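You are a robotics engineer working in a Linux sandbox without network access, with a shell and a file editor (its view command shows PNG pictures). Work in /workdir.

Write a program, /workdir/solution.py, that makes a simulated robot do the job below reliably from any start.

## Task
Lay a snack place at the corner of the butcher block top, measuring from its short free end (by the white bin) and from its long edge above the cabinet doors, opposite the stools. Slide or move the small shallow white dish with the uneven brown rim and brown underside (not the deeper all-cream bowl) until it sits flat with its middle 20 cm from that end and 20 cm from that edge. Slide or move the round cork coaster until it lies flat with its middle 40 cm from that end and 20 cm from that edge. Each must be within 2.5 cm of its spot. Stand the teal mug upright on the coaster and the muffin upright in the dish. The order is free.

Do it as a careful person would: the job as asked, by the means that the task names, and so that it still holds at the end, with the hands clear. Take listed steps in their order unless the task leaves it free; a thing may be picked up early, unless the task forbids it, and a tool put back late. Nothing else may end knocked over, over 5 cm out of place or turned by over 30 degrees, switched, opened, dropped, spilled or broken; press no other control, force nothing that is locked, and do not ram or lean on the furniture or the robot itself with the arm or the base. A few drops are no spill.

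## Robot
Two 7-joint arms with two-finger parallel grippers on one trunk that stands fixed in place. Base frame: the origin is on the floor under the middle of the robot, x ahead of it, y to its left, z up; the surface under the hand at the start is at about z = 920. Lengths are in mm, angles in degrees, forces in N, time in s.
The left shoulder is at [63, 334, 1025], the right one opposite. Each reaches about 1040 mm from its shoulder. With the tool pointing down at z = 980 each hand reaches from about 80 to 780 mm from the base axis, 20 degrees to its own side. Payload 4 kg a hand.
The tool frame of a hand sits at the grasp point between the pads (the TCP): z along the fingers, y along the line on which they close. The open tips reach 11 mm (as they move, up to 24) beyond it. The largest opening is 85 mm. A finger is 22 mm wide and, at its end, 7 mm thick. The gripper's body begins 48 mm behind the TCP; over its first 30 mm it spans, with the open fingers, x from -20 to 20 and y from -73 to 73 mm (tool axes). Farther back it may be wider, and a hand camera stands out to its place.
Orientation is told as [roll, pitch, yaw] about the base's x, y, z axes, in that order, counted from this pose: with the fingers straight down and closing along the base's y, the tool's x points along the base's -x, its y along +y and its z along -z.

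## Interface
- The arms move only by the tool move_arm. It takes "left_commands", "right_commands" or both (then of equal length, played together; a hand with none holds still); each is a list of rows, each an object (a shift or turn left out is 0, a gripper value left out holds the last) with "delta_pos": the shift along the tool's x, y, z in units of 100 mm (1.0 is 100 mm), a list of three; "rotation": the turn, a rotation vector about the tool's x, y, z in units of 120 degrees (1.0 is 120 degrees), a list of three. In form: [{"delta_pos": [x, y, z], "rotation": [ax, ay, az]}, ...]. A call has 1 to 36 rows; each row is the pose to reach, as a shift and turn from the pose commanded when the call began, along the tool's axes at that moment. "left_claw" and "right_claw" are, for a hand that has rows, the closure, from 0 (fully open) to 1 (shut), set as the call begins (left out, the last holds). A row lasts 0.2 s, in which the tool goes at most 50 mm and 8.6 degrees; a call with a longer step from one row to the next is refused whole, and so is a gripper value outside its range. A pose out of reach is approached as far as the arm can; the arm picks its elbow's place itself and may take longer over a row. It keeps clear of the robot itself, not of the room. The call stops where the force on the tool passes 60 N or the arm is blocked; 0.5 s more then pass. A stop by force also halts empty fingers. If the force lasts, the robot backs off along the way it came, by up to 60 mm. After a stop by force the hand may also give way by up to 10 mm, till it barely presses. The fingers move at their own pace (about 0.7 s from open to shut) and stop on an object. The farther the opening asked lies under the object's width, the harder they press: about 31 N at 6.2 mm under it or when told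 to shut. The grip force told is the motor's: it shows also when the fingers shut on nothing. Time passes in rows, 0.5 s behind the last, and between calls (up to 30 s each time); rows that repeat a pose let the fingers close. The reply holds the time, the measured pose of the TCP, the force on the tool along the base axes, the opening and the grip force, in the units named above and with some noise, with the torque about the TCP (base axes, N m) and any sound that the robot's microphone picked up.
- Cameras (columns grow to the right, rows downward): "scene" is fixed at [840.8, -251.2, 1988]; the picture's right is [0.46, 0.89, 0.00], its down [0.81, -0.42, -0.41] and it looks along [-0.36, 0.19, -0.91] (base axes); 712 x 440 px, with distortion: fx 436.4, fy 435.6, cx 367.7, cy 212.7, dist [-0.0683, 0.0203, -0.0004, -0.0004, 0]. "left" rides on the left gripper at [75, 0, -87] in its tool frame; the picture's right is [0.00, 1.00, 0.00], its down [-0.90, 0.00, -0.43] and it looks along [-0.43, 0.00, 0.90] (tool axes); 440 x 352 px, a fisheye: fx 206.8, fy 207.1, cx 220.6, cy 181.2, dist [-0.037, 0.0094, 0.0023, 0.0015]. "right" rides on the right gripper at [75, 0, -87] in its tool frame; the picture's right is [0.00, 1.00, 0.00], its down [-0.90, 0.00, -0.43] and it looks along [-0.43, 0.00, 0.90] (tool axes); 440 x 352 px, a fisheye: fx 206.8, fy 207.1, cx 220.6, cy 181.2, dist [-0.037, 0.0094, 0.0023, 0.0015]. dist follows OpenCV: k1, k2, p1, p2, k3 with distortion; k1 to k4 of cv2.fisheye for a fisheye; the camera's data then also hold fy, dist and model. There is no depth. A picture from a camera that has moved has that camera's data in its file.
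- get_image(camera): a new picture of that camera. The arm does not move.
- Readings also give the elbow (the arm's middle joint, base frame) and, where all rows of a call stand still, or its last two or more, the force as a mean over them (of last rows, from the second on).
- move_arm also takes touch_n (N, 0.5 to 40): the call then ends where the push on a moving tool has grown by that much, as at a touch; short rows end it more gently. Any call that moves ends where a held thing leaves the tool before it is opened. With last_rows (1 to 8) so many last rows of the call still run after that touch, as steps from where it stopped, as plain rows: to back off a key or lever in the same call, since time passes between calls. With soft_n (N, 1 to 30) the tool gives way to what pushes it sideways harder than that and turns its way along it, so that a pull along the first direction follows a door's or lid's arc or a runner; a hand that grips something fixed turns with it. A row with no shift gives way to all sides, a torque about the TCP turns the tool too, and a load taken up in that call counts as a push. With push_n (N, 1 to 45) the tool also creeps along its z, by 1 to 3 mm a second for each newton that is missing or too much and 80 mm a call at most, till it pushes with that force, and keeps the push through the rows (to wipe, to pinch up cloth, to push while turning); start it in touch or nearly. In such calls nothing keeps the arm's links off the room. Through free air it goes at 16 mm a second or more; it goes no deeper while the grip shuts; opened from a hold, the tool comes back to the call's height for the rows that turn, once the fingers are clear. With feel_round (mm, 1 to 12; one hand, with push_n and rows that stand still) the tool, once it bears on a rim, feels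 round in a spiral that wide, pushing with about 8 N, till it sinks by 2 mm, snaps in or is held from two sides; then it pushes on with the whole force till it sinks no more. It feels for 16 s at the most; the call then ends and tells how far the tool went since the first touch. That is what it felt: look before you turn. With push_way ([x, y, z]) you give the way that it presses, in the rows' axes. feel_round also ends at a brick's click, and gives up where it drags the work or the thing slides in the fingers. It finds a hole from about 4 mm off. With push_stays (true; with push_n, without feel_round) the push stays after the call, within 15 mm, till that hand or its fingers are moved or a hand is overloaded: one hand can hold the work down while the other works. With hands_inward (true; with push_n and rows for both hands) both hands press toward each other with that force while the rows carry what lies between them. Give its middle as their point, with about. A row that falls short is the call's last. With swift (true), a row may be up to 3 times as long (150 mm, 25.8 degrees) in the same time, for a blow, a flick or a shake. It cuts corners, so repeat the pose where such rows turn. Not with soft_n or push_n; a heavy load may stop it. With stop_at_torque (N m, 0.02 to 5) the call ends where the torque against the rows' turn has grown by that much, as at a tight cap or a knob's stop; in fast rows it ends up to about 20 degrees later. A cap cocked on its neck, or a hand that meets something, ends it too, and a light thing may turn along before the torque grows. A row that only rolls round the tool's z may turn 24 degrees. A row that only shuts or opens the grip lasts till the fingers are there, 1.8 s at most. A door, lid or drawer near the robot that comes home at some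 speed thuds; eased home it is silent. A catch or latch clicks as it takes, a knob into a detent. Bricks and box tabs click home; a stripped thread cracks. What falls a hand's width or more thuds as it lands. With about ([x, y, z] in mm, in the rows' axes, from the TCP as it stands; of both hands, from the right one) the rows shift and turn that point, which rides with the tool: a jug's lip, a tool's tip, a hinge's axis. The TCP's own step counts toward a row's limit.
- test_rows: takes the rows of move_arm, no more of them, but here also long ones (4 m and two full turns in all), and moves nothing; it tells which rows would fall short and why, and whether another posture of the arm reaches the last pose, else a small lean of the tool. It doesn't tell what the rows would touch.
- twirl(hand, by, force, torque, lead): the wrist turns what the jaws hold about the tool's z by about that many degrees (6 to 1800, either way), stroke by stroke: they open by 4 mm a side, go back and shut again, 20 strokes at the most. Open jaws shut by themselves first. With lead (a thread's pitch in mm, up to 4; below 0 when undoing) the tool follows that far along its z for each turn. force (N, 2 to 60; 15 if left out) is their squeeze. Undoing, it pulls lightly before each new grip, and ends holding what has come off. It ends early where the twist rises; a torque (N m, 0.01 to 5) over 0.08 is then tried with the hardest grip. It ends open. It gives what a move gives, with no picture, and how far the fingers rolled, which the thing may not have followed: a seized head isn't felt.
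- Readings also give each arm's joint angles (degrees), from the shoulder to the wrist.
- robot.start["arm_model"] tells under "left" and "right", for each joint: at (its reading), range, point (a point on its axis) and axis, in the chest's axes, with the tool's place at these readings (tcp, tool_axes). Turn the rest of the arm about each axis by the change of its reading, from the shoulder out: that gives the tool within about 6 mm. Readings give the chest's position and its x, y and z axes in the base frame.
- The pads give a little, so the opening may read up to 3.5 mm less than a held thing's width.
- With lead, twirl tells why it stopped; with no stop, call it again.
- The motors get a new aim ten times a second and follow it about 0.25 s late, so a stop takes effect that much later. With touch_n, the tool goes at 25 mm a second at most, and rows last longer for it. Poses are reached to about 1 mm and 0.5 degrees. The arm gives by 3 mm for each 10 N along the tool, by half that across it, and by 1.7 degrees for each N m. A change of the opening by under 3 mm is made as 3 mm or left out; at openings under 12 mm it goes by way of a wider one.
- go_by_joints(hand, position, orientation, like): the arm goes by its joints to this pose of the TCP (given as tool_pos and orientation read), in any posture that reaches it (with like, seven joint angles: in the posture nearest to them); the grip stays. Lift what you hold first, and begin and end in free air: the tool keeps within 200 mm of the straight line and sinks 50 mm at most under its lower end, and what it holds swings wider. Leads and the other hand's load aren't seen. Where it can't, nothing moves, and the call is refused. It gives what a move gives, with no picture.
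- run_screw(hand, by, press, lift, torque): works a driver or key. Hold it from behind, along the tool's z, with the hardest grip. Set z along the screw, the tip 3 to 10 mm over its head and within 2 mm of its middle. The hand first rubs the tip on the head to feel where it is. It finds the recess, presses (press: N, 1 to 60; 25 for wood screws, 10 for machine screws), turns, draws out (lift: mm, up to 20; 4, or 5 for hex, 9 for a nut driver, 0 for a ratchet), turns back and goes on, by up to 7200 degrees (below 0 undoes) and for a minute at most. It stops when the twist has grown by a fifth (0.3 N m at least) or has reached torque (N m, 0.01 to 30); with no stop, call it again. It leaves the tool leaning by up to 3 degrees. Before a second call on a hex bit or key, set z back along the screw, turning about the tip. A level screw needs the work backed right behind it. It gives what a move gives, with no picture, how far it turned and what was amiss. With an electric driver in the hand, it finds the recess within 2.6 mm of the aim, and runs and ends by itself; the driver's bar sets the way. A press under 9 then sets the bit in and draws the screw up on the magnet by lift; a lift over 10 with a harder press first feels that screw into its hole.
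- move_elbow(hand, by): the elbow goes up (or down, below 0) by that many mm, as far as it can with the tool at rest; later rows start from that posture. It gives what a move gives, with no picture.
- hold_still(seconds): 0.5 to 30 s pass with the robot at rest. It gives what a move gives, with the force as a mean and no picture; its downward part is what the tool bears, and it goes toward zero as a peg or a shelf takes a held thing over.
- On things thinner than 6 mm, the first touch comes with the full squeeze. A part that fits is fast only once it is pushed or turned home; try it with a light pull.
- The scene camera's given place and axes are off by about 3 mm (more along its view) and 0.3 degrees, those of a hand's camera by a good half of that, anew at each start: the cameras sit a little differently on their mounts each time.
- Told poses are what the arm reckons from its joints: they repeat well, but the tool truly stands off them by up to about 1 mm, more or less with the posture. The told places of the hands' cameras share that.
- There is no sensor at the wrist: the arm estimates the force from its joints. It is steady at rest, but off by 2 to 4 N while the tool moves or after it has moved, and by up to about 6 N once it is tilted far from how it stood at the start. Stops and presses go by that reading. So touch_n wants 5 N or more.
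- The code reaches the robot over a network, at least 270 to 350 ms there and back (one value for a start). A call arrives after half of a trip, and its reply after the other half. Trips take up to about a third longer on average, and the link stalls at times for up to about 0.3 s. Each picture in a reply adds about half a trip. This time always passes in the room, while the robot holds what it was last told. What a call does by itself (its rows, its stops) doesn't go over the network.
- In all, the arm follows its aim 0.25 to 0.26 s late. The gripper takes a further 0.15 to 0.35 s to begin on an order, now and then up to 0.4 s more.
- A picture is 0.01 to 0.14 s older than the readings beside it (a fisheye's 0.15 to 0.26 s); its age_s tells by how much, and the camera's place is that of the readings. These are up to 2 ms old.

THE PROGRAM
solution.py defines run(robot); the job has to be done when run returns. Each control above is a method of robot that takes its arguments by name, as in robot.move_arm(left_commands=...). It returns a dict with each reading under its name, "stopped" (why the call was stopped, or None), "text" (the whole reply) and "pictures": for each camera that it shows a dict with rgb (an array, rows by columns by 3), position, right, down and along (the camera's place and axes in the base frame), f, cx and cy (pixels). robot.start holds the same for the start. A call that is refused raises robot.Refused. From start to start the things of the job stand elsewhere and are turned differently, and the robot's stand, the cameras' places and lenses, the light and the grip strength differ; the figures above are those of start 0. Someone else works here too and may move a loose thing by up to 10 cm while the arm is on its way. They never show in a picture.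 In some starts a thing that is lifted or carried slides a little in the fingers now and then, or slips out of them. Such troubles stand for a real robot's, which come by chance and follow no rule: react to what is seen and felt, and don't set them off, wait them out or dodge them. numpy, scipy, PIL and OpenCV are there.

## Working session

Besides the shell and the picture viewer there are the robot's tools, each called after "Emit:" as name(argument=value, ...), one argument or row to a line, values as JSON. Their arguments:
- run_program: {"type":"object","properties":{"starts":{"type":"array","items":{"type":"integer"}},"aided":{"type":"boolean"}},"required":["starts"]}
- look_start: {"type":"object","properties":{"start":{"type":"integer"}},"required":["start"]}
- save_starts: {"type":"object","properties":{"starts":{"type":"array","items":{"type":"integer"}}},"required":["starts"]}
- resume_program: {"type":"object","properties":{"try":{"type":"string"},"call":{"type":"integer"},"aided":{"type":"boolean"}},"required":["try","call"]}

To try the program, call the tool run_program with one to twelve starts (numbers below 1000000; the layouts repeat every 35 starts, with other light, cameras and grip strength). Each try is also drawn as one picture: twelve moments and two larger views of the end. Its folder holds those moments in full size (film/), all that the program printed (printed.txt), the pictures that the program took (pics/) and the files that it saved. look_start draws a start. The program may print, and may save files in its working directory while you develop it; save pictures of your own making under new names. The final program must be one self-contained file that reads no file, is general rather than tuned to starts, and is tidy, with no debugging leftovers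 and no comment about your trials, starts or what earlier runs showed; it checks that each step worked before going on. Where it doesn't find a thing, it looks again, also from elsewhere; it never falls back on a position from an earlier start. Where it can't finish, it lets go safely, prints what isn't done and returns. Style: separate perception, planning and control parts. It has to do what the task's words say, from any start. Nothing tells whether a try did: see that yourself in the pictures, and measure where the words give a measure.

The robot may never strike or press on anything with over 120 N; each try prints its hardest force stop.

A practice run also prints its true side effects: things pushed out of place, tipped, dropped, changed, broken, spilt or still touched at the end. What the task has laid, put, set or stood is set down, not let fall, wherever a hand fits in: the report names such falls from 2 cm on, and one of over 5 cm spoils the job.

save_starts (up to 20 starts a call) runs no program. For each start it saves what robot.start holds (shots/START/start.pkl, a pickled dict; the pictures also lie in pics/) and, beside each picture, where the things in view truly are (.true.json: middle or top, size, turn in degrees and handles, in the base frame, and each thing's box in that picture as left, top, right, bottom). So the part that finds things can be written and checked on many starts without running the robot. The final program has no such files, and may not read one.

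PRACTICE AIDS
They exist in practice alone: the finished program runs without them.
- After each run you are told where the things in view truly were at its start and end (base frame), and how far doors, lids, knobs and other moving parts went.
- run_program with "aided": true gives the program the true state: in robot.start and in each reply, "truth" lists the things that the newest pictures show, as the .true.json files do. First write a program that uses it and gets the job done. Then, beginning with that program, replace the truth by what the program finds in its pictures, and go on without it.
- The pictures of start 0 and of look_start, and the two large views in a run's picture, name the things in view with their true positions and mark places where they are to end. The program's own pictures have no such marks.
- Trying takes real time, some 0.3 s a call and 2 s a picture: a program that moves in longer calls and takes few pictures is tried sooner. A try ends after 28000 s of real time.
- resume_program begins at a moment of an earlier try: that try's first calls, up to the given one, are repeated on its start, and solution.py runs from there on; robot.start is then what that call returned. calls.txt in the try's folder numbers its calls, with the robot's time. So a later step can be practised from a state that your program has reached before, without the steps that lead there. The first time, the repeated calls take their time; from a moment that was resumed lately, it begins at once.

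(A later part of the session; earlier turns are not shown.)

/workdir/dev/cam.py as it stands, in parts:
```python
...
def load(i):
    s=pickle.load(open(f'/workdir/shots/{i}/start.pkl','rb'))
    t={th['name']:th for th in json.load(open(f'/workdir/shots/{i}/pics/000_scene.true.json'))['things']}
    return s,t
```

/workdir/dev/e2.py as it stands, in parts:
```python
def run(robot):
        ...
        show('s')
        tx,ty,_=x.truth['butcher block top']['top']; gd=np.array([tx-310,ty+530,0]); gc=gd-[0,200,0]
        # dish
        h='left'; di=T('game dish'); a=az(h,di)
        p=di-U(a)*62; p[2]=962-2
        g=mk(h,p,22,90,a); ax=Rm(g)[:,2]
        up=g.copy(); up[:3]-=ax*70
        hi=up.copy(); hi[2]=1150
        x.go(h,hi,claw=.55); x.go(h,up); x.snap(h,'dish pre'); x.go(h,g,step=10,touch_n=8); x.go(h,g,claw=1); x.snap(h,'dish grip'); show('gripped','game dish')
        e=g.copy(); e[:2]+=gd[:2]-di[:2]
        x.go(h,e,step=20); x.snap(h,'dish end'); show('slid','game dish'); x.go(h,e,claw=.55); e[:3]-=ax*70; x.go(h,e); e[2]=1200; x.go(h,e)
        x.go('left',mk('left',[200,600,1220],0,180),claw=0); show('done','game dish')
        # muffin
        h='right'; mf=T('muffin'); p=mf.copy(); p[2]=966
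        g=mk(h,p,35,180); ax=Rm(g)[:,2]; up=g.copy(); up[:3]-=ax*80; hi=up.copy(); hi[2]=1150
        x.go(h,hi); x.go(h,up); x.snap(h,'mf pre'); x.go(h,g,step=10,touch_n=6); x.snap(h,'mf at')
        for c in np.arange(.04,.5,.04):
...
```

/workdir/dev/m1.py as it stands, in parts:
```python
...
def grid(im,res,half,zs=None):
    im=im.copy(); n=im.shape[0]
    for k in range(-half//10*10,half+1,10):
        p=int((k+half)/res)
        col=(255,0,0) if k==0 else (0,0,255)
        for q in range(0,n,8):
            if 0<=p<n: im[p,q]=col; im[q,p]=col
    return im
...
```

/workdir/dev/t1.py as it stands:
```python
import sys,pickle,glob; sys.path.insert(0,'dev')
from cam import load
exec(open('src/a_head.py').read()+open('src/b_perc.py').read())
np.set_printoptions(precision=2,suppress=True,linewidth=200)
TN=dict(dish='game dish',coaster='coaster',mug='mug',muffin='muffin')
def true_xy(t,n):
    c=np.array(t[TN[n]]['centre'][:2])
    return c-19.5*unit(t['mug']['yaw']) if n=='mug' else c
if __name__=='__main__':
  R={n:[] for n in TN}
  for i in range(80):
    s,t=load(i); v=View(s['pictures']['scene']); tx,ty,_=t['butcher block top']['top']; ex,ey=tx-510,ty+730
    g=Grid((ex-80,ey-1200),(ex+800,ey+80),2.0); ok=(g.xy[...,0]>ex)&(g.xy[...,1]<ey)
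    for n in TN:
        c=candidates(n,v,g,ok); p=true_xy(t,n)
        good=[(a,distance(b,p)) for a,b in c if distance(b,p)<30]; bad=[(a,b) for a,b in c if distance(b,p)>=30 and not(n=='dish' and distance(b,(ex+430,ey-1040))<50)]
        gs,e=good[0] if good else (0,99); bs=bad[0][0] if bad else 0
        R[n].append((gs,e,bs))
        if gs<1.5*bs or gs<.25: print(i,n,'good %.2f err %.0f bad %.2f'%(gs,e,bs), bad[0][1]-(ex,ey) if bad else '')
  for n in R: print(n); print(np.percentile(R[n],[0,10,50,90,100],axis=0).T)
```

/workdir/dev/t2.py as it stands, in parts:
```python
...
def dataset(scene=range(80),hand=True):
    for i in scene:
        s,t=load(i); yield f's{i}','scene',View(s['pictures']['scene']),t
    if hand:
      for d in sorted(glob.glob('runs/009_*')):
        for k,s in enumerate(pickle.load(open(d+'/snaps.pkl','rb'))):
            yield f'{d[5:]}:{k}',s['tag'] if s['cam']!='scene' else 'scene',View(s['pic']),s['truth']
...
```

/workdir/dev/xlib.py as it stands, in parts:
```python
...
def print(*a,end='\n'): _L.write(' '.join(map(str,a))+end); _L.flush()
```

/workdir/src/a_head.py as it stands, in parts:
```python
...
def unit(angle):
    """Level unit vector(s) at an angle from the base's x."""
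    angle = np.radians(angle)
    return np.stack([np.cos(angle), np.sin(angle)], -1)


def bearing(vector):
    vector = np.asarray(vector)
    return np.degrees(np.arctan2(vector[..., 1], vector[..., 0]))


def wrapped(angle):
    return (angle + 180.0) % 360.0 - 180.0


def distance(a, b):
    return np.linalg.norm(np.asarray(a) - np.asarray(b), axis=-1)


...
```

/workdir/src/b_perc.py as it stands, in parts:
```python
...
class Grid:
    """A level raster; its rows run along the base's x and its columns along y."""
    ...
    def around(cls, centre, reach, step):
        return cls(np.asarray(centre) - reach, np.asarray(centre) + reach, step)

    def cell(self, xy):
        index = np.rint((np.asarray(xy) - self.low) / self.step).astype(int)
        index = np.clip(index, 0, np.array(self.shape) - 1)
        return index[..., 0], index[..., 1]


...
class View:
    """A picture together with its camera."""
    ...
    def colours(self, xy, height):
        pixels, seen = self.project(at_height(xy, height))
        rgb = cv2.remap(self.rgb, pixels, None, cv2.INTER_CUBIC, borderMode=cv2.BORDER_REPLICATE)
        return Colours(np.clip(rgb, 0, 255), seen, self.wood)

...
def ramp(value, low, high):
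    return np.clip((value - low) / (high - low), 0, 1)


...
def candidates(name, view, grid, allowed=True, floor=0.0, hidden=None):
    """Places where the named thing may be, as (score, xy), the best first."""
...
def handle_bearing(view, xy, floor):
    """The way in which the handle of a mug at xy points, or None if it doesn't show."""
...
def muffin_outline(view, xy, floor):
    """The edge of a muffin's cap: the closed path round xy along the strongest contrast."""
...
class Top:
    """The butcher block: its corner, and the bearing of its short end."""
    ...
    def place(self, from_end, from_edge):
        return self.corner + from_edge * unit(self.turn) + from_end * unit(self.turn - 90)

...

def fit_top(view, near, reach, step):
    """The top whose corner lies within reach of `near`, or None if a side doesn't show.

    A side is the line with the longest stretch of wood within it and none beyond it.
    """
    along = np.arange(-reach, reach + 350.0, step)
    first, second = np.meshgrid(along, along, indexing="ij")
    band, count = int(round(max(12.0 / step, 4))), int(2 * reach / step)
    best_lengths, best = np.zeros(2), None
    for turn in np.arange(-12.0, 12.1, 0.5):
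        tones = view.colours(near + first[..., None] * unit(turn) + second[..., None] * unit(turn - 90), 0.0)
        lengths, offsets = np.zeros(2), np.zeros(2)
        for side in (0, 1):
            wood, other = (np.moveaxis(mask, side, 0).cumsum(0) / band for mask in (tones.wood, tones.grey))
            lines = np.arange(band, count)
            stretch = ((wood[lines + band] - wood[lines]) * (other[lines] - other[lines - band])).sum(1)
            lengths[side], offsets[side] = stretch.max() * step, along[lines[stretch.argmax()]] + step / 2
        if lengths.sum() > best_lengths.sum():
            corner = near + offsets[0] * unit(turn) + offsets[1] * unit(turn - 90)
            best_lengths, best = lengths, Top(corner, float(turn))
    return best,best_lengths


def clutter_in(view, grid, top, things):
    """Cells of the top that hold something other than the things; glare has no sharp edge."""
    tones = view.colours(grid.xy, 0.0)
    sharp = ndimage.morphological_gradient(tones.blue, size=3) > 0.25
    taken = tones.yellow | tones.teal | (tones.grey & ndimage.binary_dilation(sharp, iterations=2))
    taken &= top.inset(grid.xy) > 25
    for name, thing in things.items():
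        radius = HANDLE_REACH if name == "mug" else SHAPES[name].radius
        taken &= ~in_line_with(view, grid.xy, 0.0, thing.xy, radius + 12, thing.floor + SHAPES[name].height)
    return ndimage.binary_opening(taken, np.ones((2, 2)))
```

View /workdir/dev/s.png

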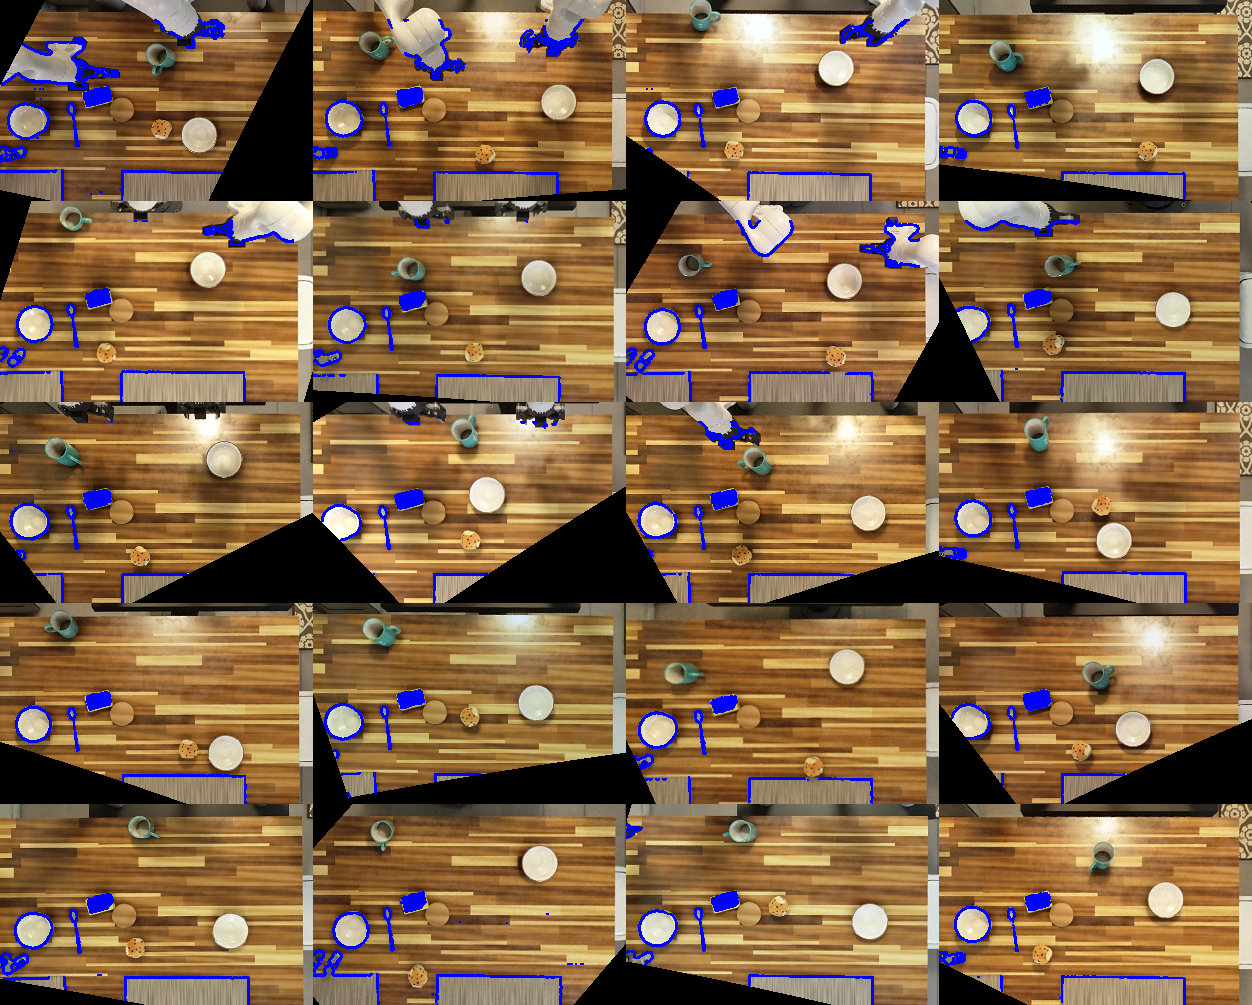

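```bash
cd /workdir && python - <<'E'
s=open('src/b_perc.py').read()
a=s.index('def fit_top'); b=s.index('def clutter_in')
s=s[:a]+'''def side_line(wood, blue, band, count):
    """Among the first rows, the one that best parts wood after it from grey before it.

    Returns its index and the number of cells along which it does so.
    """
    rows = np.arange(band, count)
    wood, blue = wood.cumsum(0) / band, blue.cumsum(0) / band
    step_up = 2 * blue[rows] - blue[rows - band] - blue[rows + band]
    support = ((wood[rows + band] - wood[rows]) * ramp(step_up, 0.1, 0.5)).sum(1)
    return rows[support.argmax()], support.max()


def fit_top(view, near, reach, step):
    """The top whose corner lies within reach of `near`, and how much of each side shows."""
    along = np.arange(-reach, reach + 350.0, step)
    first, second = (axis[..., None] for axis in np.meshgrid(along, along, indexing="ij"))
    band, count = int(max(12.0 / step, 3)), int(2 * reach / step)
    fits = []
    for turn in np.arange(-12.0, 12.1, 0.5):
        points = near + first * unit(turn) + second * unit(turn - 90)
        tones = view.colours(points, 0.0)
        blue = tones.blue * tones.seen
        row, edge = side_line(tones.wood, blue, band, count)
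        column, end = side_line(tones.wood.T, blue.T, band, count)
        corner = points[row:row + 2, column:column + 2].mean((0, 1))
        fits.append((Top(corner, float(turn)), edge * step, end * step))
    return max(fits, key=lambda fit: fit[1] + fit[2])


'''+s[b:]
s=s.replace('''    return ndimage.binary_opening(taken, np.ones((2, 2)))
''','''    patches, _ = ndimage.label(ndimage.binary_opening(taken, np.ones((2, 2))))
    return (patches > 0) & (np.bincount(patches.ravel())[patches] * grid.step ** 2 > 400)
''')
open('src/b_perc.py','w').write(s)
E
cat > dev/t5.py <<'E'
import sys; sys.path.insert(0,'dev')
from t2 import *
for name,tag,v,t in dataset():
    if tag not in('scene','corner'): continue
    c=np.array(corner(t))
    top,*k=fit_top(v,np.array([250.,400]),350,5) if tag=='scene' else fit_top(v,c+[13,-17],120,2)
    if tag=='corner' or distance(top.corner,c)>17 or min(k)<170: print(name,tag,(top.corner-c).round(1),top.turn,np.round(k),(top.place(200,200)-c-[200,-200]).round(1),(top.place(400,200)-c-[200,-400]).round(1))
E
python dev/t5.py
cat > dev/t8.py <<'E'
import sys; sys.path.insert(0,'dev')
from t1 import *
TAG={'dish':'dish','dish pre':'dish','bowl':'dish','mug':'mug','mug pre':'mug','coaster':'coaster','muffin':'muffin','mf pre':'muffin','mf at':'muffin','mf left':'muffin'}
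R={}; ims=[]
for f in sorted(glob.glob('runs/0[01]*/snaps.pkl')):
    for k,s in enumerate(pickle.load(open(f,'rb'))):
        if s['tag'] not in TAG or s['cam']=='scene': continue
        n=TAG[s['tag']]; v=View(s['pic']); t=s['truth']; p=true_xy(t,n) if s['tag']!='bowl' else np.array(t['bowl']['centre'][:2])
        fl=7 if s['tag']=='mf left' else 0
        g=Grid.around(p+(7.3,-11.2),190,1.0); c=candidates(n,v,g,floor=fl)
        good=[(a,b) for a,b in c if distance(b,p)<25]; bad=[a for a,b in c if distance(b,p)>=25]
        gs,q=good[0] if good else (0,p+99); row=[gs,distance(q,p),bad[0] if bad else 0]
        if n=='mug': h=handle_bearing(v,q,0); row.append(999 if h is None else abs(wrapped(h-t['mug']['yaw'])))
        if n=='muffin':
            o=muffin_outline(v,q,fl); m=(o.max(0)+o.min(0))/2; o=muffin_outline(v,m,fl); m=(o.max(0)+o.min(0))/2
            row+=[*(m-p),*np.ptp(o,axis=0)]
            gg=Grid.around(p,55,.5); im=v.colours(gg.xy,48+fl).rgb.astype(np.uint8).copy()
            for a,b in zip(*gg.cell(o)): im[a,b]=im[a-1,b]=im[a,b-1]=(0,0,255)
            cv2.putText(im,f[5:16]+':%d'%k,(2,12),0,.4,(0,0,0)); ims.append(im)
        R.setdefault(s['tag'],[]).append(row)
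for n in R: print(n,len(R[n])); print(np.percentile(R[n],[0,10,50,90,100],axis=0).T)
ims=ims[::max(1,len(ims)//40)][:40]
cv2.imwrite('dev/s.png',np.vstack([np.hstack(ims[j:j+8]) for j in range(0,40,8)])[...,::-1])
E
python dev/t8.py
```

```text
s1 scene [ -2.5 -12.5] 0.0 [165. 464.] [ -2.5 -12.5] [ -2.5 -12.5]
s4 scene [  -5.5 -456.8] -0.5 [212.  30.] [  -7.3 -458.5] [  -9.  -458.5]
s7 scene [-3.  -6.9] 0.5 [146. 244.] [-1.2 -5.2] [ 0.5 -5.2]
s8 scene [392.5  -7.5] 0.0 [157. 488.] [392.5  -7.5] [392.5  -7.5]
s9 scene [-2.5 -2.5] 0.0 [163. 471.] [-2.5 -2.5] [-2.5 -2.5]
s10 scene [387.5   2.5] 0.0 [147. 508.] [387.5   2.5] [387.5   2.5]
s12 scene [ 2.5 -2.5] 0.0 [267. 134.] [ 2.5 -2.5] [ 2.5 -2.5]
s13 scene [-11.5   2.4] -0.5 [143. 361.] [-13.3   0.7] [-15.    0.7]
s15 scene [-3.  -7.8] 0.5 [134. 280.] [-1.2 -6. ] [ 0.5 -6. ]
s16 scene [132.5  -2.5] 0.0 [205. 564.] [132.5  -2.5] [132.5  -2.5]
s17 scene [ 2.1 -7.7] -0.5 [153. 500.] [ 0.3 -9.4] [-1.4 -9.4]
s20 scene [398.4  -5.3] -0.5 [157. 529.] [396.7  -7. ] [394.9  -7. ]
s24 scene [-7.  -2.6] -0.5 [163. 357.] [-8.8 -4.3] [-10.5  -4.3]
s29 scene [-1.5  3.2] -0.5 [133. 404.] [-3.3  1.5] [-5.   1.5]
s32 scene [-7.5 -2.5] 0.0 [157. 444.] [-7.5 -2.5] [-7.5 -2.5]
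s38 scene [ 7.6 -3.2] -0.5 [143. 350.] [ 5.8 -4.9] [ 4.1 -4.9]
s39 scene [428.5  -0.5] -0.5 [176. 520.] [426.7  -2.3] [425.   -2.3]
s44 scene [ 2.5 -2.5] 0.0 [135. 608.] [ 2.5 -2.5] [ 2.5 -2.5]
s45 scene [ 402.5 -107.5] 0.0 [227.  75.] [ 402.5 -107.5] [ 402.5 -107.5]
s47 scene [   2.5 -357.5] 0.0 [283.  31.] [   2.5 -357.5] [   2.5 -357.5]
s48 scene [ 2.5 -2.5] 0.0 [ 89. 446.] [ 2.5 -2.5] [ 2.5 -2.5]
s50 scene [2.5 2.5] 0.0 [143. 555.] [2.5 2.5] [2.5 2.5]
s51 scene [-7.5 12.5] 0.0 [136. 466.] [-7.5 12.5] [-7.5 12.5]
s55 scene [ -7.5 -12.5] 0.0 [340. 167.] [ -7.5 -12.5] [ -7.5 -12.5]
s56 scene [-2.  -1.8] -0.5 [127. 161.] [-3.7 -3.5] [-5.5 -3.5]
s57 scene [-8.4 -2. ] 0.5 [155. 344.] [-6.7 -0.2] [-5.  -0.2]
s59 scene [312.1  -9.6] 0.5 [140. 343.] [313.8  -7.8] [315.6  -7.8]
s64 scene [427.5   2.5] 0.0 [280. 535.] [427.5   2.5] [427.5   2.5]
s68 scene [-2.4  2.8] -0.5 [146. 381.] [-4.1  1. ] [-5.9  1.1]
s70 scene [-1.6 -2.7] -0.5 [129. 373.] [-3.3 -4.4] [-5.1 -4.4]
s71 scene [323.1   4.5] -0.5 [ 70. 402.] [321.3   2.8] [319.6   2.8]
s74 scene [428.5   4.5] -0.5 [125. 469.] [426.8   2.7] [425.    2.7]
s77 scene [3.1 6.9] -0.5 [107. 362.] [1.3 5.1] [-0.4  5.1]
s78 scene [427.5  -2.5] 0.0 [171. 485.] [427.5  -2.5] [427.5  -2.5]
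s79 scene [-2.5 -2.5] 0.0 [156. 474.] [-2.5 -2.5] [-2.5 -2.5]
009_start11:1 corner [ 4. -2.] 0.0 [217. 359.] [ 4. -2.] [ 4. -2.]
009_start14:1 corner [2.1 0.1] -0.5 [184. 282.] [ 0.4 -1.6] [-1.3 -1.6]
009_start16:1 corner [ 4. -2.] 0.0 [225. 329.] [ 4. -2.] [ 4. -2.]
009_start18:1 corner [4. 0.] 0.0 [198. 348.] [4. 0.] [4. 0.]
009_start21:1 corner [-4.  0.] 0.0 [205. 337.] [-4.  0.] [-4.  0.]
009_start23:1 corner [4. 0.] 0.0 [228. 328.] [4. 0.] [4. 0.]
009_start28:1 corner [2. 0.] 0.0 [171. 301.] [2. 0.] [2. 0.]
009_start32:1 corner [ 4. -2.] 0.0 [200. 331.] [ 4. -2.] [ 4. -2.]
dish pre 1
[[0.61 0.61 0.61 0.61 0.61]
 [1.24 1.24 1.24 1.24 1.24]
 [0.11 0.11 0.11 0.11 0.11]]
mf pre 35
[[ 0.5   0.63  0.68  0.75  0.78]
 [ 1.06  1.87  2.92  4.62  6.89]
 [ 0.05  0.06  0.16  0.33  0.36]
 [-2.01 -0.96  0.75  3.19  3.95]
 [-3.76 -1.38  1.8   4.6   5.87]
 [70.69 72.72 74.12 77.32 77.75]
 [67.46 71.27 75.34 78.14 78.78]]
mf at 11
[[ 0.39  0.54  0.67  0.69  0.74]
 [ 1.53  1.82  3.76  4.66  7.02]
 [ 0.08  0.09  0.11  0.18  0.31]
 [-2.37 -2.31  0.81  1.95  3.14]
 [-2.2  -1.17  1.18  2.54  3.95]
 [70.33 70.82 76.41 78.78 79.38]
 [75.83 77.76 78.74 80.75 81.25]]
mf left 11
[[ 0.55  0.59  0.61  0.69  0.74]
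 [ 0.36  1.39  3.62  4.44  5.13]
 [ 0.05  0.08  0.2   0.3   0.35]
 [-1.16 -0.98  0.66  3.43  3.8 ]
 [-2.5  -1.52  0.73  3.48  4.87]
 [70.33 70.45 72.44 74.43 74.55]
 [68.79 70.12 73.   75.83 76.71]]
dish 16
[[0.78 0.83 0.86 0.9  0.92]
 [1.06 1.57 2.44 4.38 5.13]
 [0.   0.   0.08 0.16 0.17]]
mug 8
[[0.82 0.83 0.87 0.89 0.9 ]
 [0.85 1.18 1.62 2.32 2.56]
 [0.   0.   0.   0.09 0.09]
 [0.   0.7  2.   3.   3.  ]]
bowl 8
[[ 0.21  0.21  0.23  0.26  0.26]
 [12.89 13.91 15.9  18.82 21.41]
 [ 0.1   0.12  0.14  0.17  0.18]]
coaster 8
[[0.83 0.84 0.87 0.92 0.92]
 [1.06 1.24 2.63 3.6  4.81]
 [0.23 0.24 0.27 0.29 0.31]]
muffin 16
[[  0.     0.62   0.69   0.74   0.75]
 [  1.06   1.82   3.53   4.41 140.01]
 [  0.     0.12   0.29   0.41   0.79]
 [ -2.01  -0.45   1.25   5.48  98.5 ]
 [ -2.55  -0.68   1.93   4.76  98.46]
 [ 72.    72.52  75.47  78.13  79.  ]
 [ 72.36  73.    74.89  76.5   77.35]]
mug pre 18
[[  0.59   0.61   0.68   0.73   0.75]
 [  0.73   1.12   1.82   2.35   2.59]
 [  0.     0.     0.     0.1    0.16]
 [  0.     0.     3.   999.   999.  ]]
```

View /workdir/dev/s.png

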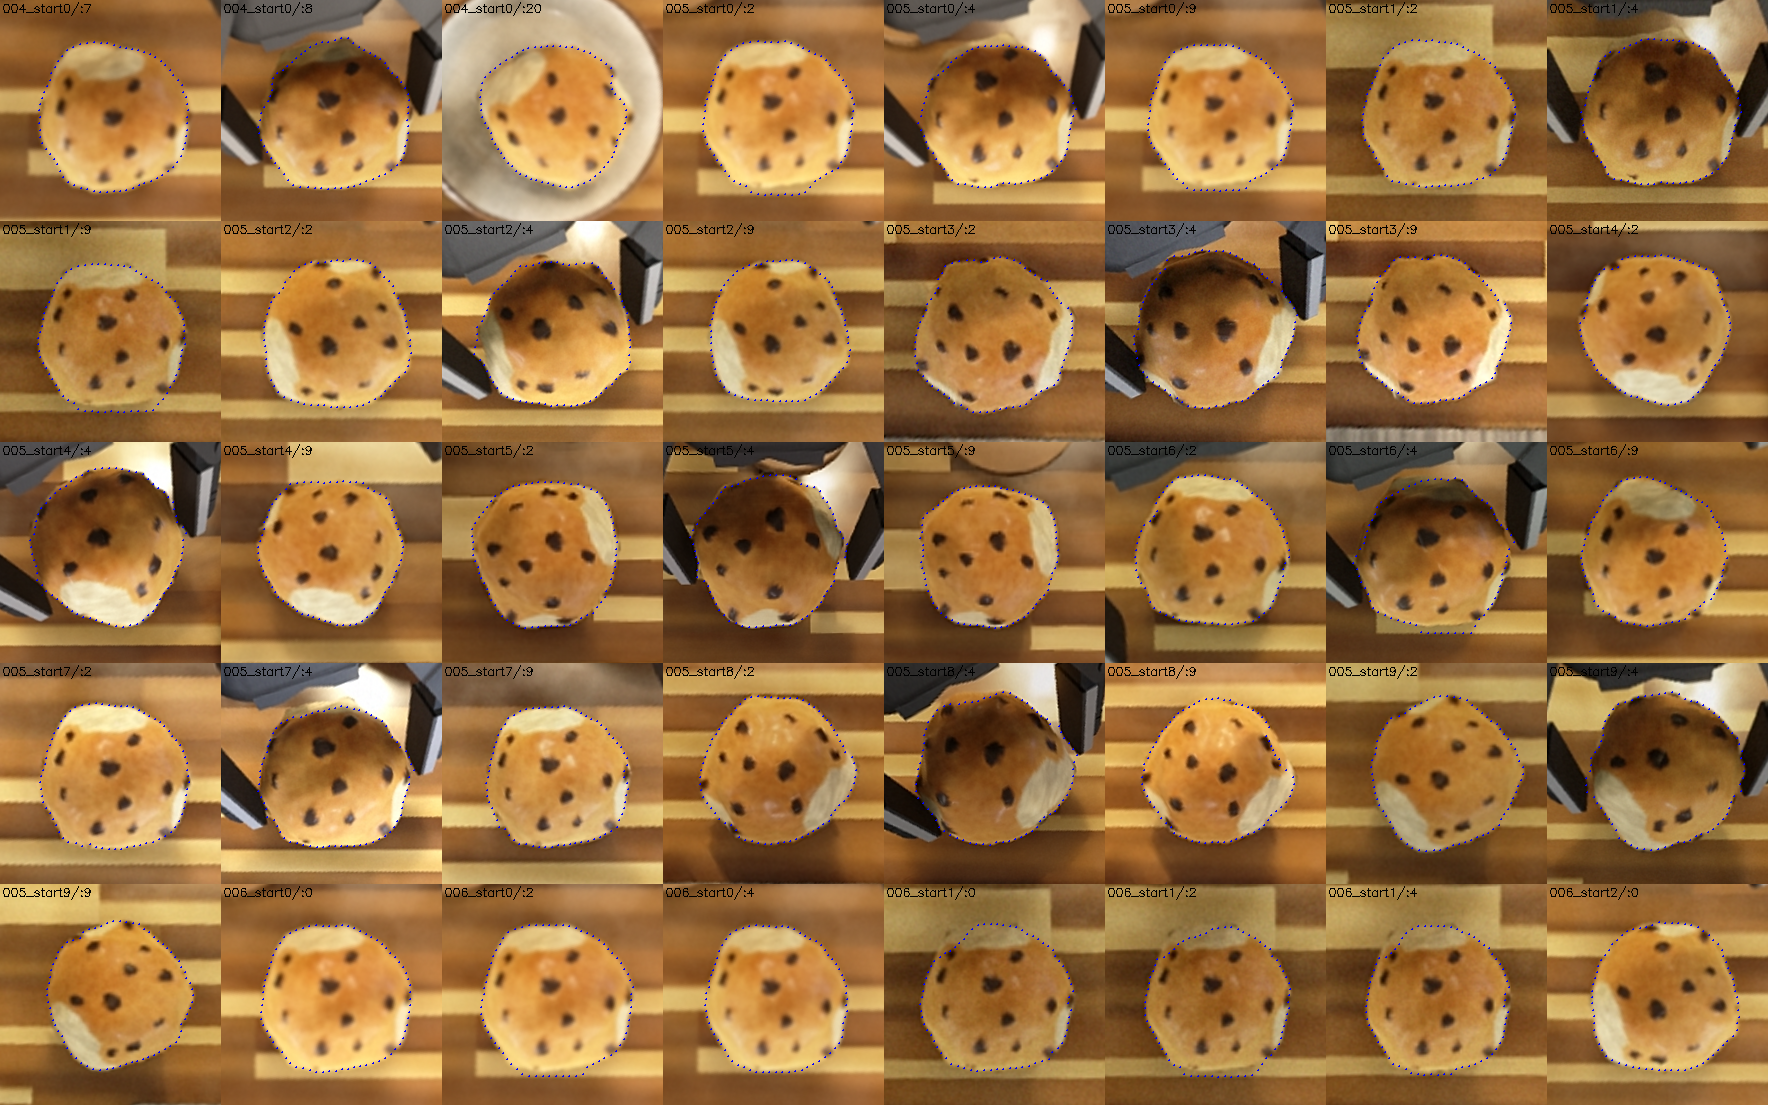

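```bash
cd /workdir && python - <<'E'
s=open('src/b_perc.py').read()
a=s.index('def side_line'); b=s.index('def clutter_in')
s=s[:a]+'''def side_line(tones, axis, band, count):
    """Of the first lines across an axis, the one that best parts grey from the wood after it.

    Returns its index and the number of cells along which it does so.
    """
    wood, grey, blue = (np.moveaxis(field, axis, 0).cumsum(0) / band
                        for field in (tones.wood, tones.grey, tones.blue))
    line = np.arange(band, count)
    sharp = ramp(2 * blue[line] - blue[line - band] - blue[line + band], 0.05, 0.3)
    support = ((grey[line] - grey[line - band]) * (wood[line + band] - wood[line]) * sharp).sum(1)
    return line[support.argmax()], support.max()


def fit_top(view, near, reach, step):
    """The top whose corner lies within reach of `near`, and how long its weaker side shows."""
    along = np.arange(-reach, reach + 350.0, step)
    first, second = (axis[..., None] for axis in np.meshgrid(along, along, indexing="ij"))
    band, count = int(max(12.0 / step, 3)), int(2 * reach / step)
    fits = []
    for turn in np.arange(-12.0, 12.1, 0.5):
        points = near + first * unit(turn) + second * unit(turn - 90)
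        tones = view.colours(points, 0.0)
        (row, edge), (column, end) = (side_line(tones, axis, band, count) for axis in (0, 1))
        corner = points[row:row + 2, column:column + 2].mean((0, 1))
        fits.append((edge + end, Top(corner, float(turn)), min(edge, end) * step))
    return max(fits, key=lambda fit: fit[0])[1:]


'''+s[b:]
open('src/b_perc.py','w').write(s)
E
sed -i 's/min(k)<170/min(k)<130/' dev/t5.py; python dev/t5.py
cat > dev/t9.py <<'E'
import sys; sys.path.insert(0,'dev')
from t2 import *
SH={'l':np.array([63.,334]),'r':np.array([63.,-334])}
for i in range(35):
    s,t=load(i); c=np.array(corner(t)); gd=c+(200,-200); gc=c+(200,-400)
    f=lambda p:'%4d/%4d'%(distance(p,SH['l']),distance(p,SH['r']))
    uv=lambda p:'(%3d,%3d)'%(p[0]-c[0],c[1]-p[1])
    print('%2d'%i,c,'gd',f(gd),'gc',f(gc),*[f'| {n} {uv(true_xy(t,n))} {f(true_xy(t,n))}' for n in ('dish','muffin','mug')],'h %d'%wrapped(t['mug']['yaw']-bearing(true_xy(t,'mug')-SH['r'])),'| co',f(true_xy(t,'coaster')))
E
python dev/t9.py
```

```text
s4 scene [  -5.5 -456.8] -0.5 [33.] [  -7.3 -458.5] [  -9.  -458.5]
s8 scene [172.5  -7.5] 0.0 [115.] [172.5  -7.5] [172.5  -7.5]
s39 scene [-6.5  3.3] -0.5 [106.] [-8.3  1.5] [-10.    1.5]
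s45 scene [   2.5 -107.5] 0.0 [98.] [   2.5 -107.5] [   2.5 -107.5]
s47 scene [   0.1 -362.3] 0.5 [20.] [   1.9 -360.6] [   3.6 -360.6]
s53 scene [-17.4  -2.5] -0.5 [365.] [-19.2  -4.3] [-20.9  -4.3]
s59 scene [147.1 -11. ] 0.5 [127.] [148.8  -9.3] [150.6  -9.3]
s64 scene [-12.5   2.5] 0.0 [105.] [-12.5   2.5] [-12.5   2.5]
s71 scene [3.1 7.3] -0.5 [119.] [1.3 5.6] [-0.4  5.6]
009_start11:1 corner [ 4. -2.] 0.0 [298.] [ 4. -2.] [ 4. -2.]
009_start14:1 corner [0.2 2.1] -0.5 [271.] [-1.6  0.4] [-3.3  0.4]
009_start16:1 corner [6.2 2.1] -0.5 [276.] [4.4 0.3] [2.7 0.3]
009_start18:1 corner [6.2 2.1] -0.5 [286.] [4.4 0.3] [2.7 0.3]
009_start21:1 corner [-4.  0.] 0.0 [287.] [-4.  0.] [-4.  0.]
009_start23:1 corner [2. 0.] 0.0 [307.] [2. 0.] [2. 0.]
009_start28:1 corner [2. 2.] 0.0 [278.] [2. 2.] [2. 2.]
009_start32:1 corner [6.2 2.1] -0.5 [288.] [4.4 0.3] [2.7 0.3]
 0 [270. 510.] gd  407/ 761 gc  464/ 602 | dish (408,455)  675/ 727 | muffin (504,644)  851/ 738 | mug (267,946)  905/ 485 h 178 | co  800/ 611
 1 [270. 460.] gd  413/ 720 gc  490/ 566 | dish (226,376)  499/ 601 | muffin (544,769)  988/ 751 | mug ( 33,898)  808/ 262 h 108 | co  835/ 602
 2 [270. 560.] gd  407/ 804 gc  442/ 640 | dish (248,306)  461/ 743 | muffin (536,556)  812/ 816 | mug (218,793)  708/ 437 h -89 | co  768/ 624
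 3 [320. 410.] gd  473/ 710 gc  560/ 572 | dish (264,338)  583/ 660 | muffin (555,376)  865/ 891 | mug (192,928)  963/ 486 h 109 | co  905/ 647
 4 [170. 510.] gd  307/ 713 gc  380/ 539 | dish (484,394)  629/ 742 | muffin (461,536)  672/ 646 | mug (183,534)  461/ 424 h -63 | co  729/ 514
 5 [270. 410.] gd  425/ 679 gc  520/ 532 | dish (378,264)  614/ 756 | muffin (512,723)  967/ 719 | mug (207,696)  745/ 416 h 89 | co  870/ 597
 6 [320. 560.] gd  457/ 830 gc  489/ 672 | dish (194,304)  457/ 742 | muffin (563,624)  911/ 863 | mug (169,914)  810/ 427 h 61 | co  808/ 672
 7 [320. 460.] gd  462/ 749 gc  532/ 603 | dish (324,491)  686/ 655 | muffin (496,553)  865/ 790 | mug ( 95,568)  565/ 418 h 120 | co  871/ 652
 8 [170. 560.] gd  308/ 758 gc  352/ 581 | dish (362,225)  469/ 817 | muffin (564,506)  727/ 775 | mug (154,928)  749/ 263 h 119 | co  693/ 529
 9 [220. 460.] gd  364/ 693 gc  450/ 531 | dish (398,231)  564/ 790 | muffin (563,720)  933/ 723 | mug (201,652)  637/ 385 h -99 | co  800/ 553
10 [170. 510.] gd  307/ 713 gc  380/ 539 | dish (238,421)  423/ 545 | muffin (606,786)  938/ 715 | mug ( 91,717)  577/ 235 h 150 | co  729/ 514
11 [270. 410.] gd  425/ 679 gc  520/ 532 | dish (545,303)  785/ 871 | muffin (528,450)  824/ 791 | mug ( 48,920)  882/ 310 h -40 | co  870/ 597
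12 [270. 460.] gd  413/ 720 gc  490/ 566 | dish (314,528)  658/ 584 | muffin (418,366)  669/ 757 | mug (194,683)  686/ 415 h -123 | co  835/ 602
13 [270. 510.] gd  407/ 761 gc  464/ 602 | dish (513,507)  792/ 794 | muffin (381,555)  699/ 655 | mug (116,798)  701/ 327 h 136 | co  800/ 611
14 [270. 560.] gd  407/ 804 gc  442/ 640 | dish (353,309)  566/ 809 | muffin (407,560)  698/ 698 | mug ( 91,906)  742/ 298 h 104 | co  768/ 624
15 [220. 460.] gd  364/ 693 gc  450/ 531 | dish (369,290)  550/ 728 | muffin (559,481)  799/ 781 | mug ( 80,920)  829/ 268 h 119 | co  800/ 553
16 [270. 510.] gd  407/ 761 gc  464/ 602 | dish (191,317)  422/ 660 | muffin (574,447)  826/ 876 | mug (214,947)  879/ 434 h 99 | co  800/ 611
17 [270. 360.] gd  442/ 640 gc  552/ 502 | dish (391,434)  723/ 652 | muffin (554,672)  998/ 761 | mug (127,968) 1000/ 433 h -28 | co  907/ 597
18 [270. 410.] gd  425/ 679 gc  520/ 532 | dish (457,418)  746/ 739 | muffin (542,615)  922/ 760 | mug (256,555)  666/ 500 h 93 | co  870/ 597
19 [270. 460.] gd  413/ 720 gc  490/ 566 | dish (372,373)  629/ 715 | muffin (577,478)  859/ 845 | mug (123,921)  861/ 354 h 30 | co  835/ 602
20 [170. 510.] gd  307/ 713 gc  380/ 539 | dish (314,445)  499/ 580 | muffin (535,696)  826/ 658 | mug (175,886)  764/ 285 h -150 | co  729/ 514
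21 [170. 460.] gd  315/ 668 gc  411/ 499 | dish (443,292)  574/ 744 | muffin (503,657)  808/ 625 | mug ( 44,627)  523/ 225 h 13 | co  766/ 504
22 [320. 510.] gd  457/ 789 gc  508/ 637 | dish (234,492)  583/ 604 | muffin (586,493)  900/ 913 | mug (187,646)  647/ 486 h -75 | co  838/ 660
23 [270. 510.] gd  407/ 761 gc  464/ 602 | dish (178,317)  410/ 652 | muffin (615,786) 1023/ 824 | mug ( 51,918)  786/ 268 h 17 | co  800/ 611
24 [270. 460.] gd  413/ 720 gc  490/ 566 | dish (314,245)  534/ 756 | muffin (287,527)  636/ 561 | mug (278,963)  967/ 514 h 87 | co  835/ 602
25 [320. 560.] gd  457/ 830 gc  489/ 672 | dish (290,236)  547/ 855 | muffin (406,545)  735/ 749 | mug (260,961)  899/ 521 h -8 | co  808/ 672
26 [320. 460.] gd  462/ 749 gc  532/ 603 | dish (424,220)  687/ 890 | muffin (395,441)  724/ 741 | mug (133,913)  879/ 408 h -28 | co  871/ 652
27 [320. 460.] gd  462/ 749 gc  532/ 603 | dish (369,428)  695/ 725 | muffin (297,585)  719/ 592 | mug (229,830)  855/ 487 h -164 | co  871/ 652
28 [170. 360.] gd  352/ 581 gc  483/ 425 | dish (408,236)  556/ 689 | muffin (349,584)  720/ 469 | mug ( 65,714)  710/ 173 h -72 | co  845/ 497
29 [170. 510.] gd  307/ 713 gc  380/ 539 | dish (253,469)  464/ 519 | muffin (529,678)  810/ 657 | mug ( 74,705)  559/ 228 h 88 | co  729/ 514
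30 [270. 510.] gd  407/ 761 gc  464/ 602 | dish (306,518)  616/ 607 | muffin (484,362)  715/ 842 | mug (116,816)  718/ 325 h -128 | co  800/ 611
31 [270. 510.] gd  407/ 761 gc  464/ 602 | dish (227,570)  586/ 513 | muffin (409,559)  725/ 678 | mug ( 95,799)  692/ 305 h -44 | co  800/ 611
32 [270. 460.] gd  413/ 720 gc  490/ 566 | dish (335,305)  570/ 729 | muffin (545,778)  995/ 752 | mug (169,546)  564/ 450 h -75 | co  835/ 602
33 [220. 410.] gd  377/ 650 gc  482/ 495 | dish (359,185)  527/ 760 | muffin (571,467)  826/ 778 | mug (225,581)  634/ 415 h -53 | co  837/ 548
34 [270. 410.] gd  425/ 679 gc  520/ 532 | dish (224,474)  586/ 508 | muffin (417,483)  745/ 676 | mug (166,736)  758/ 373 h -161 | co  870/ 597
```

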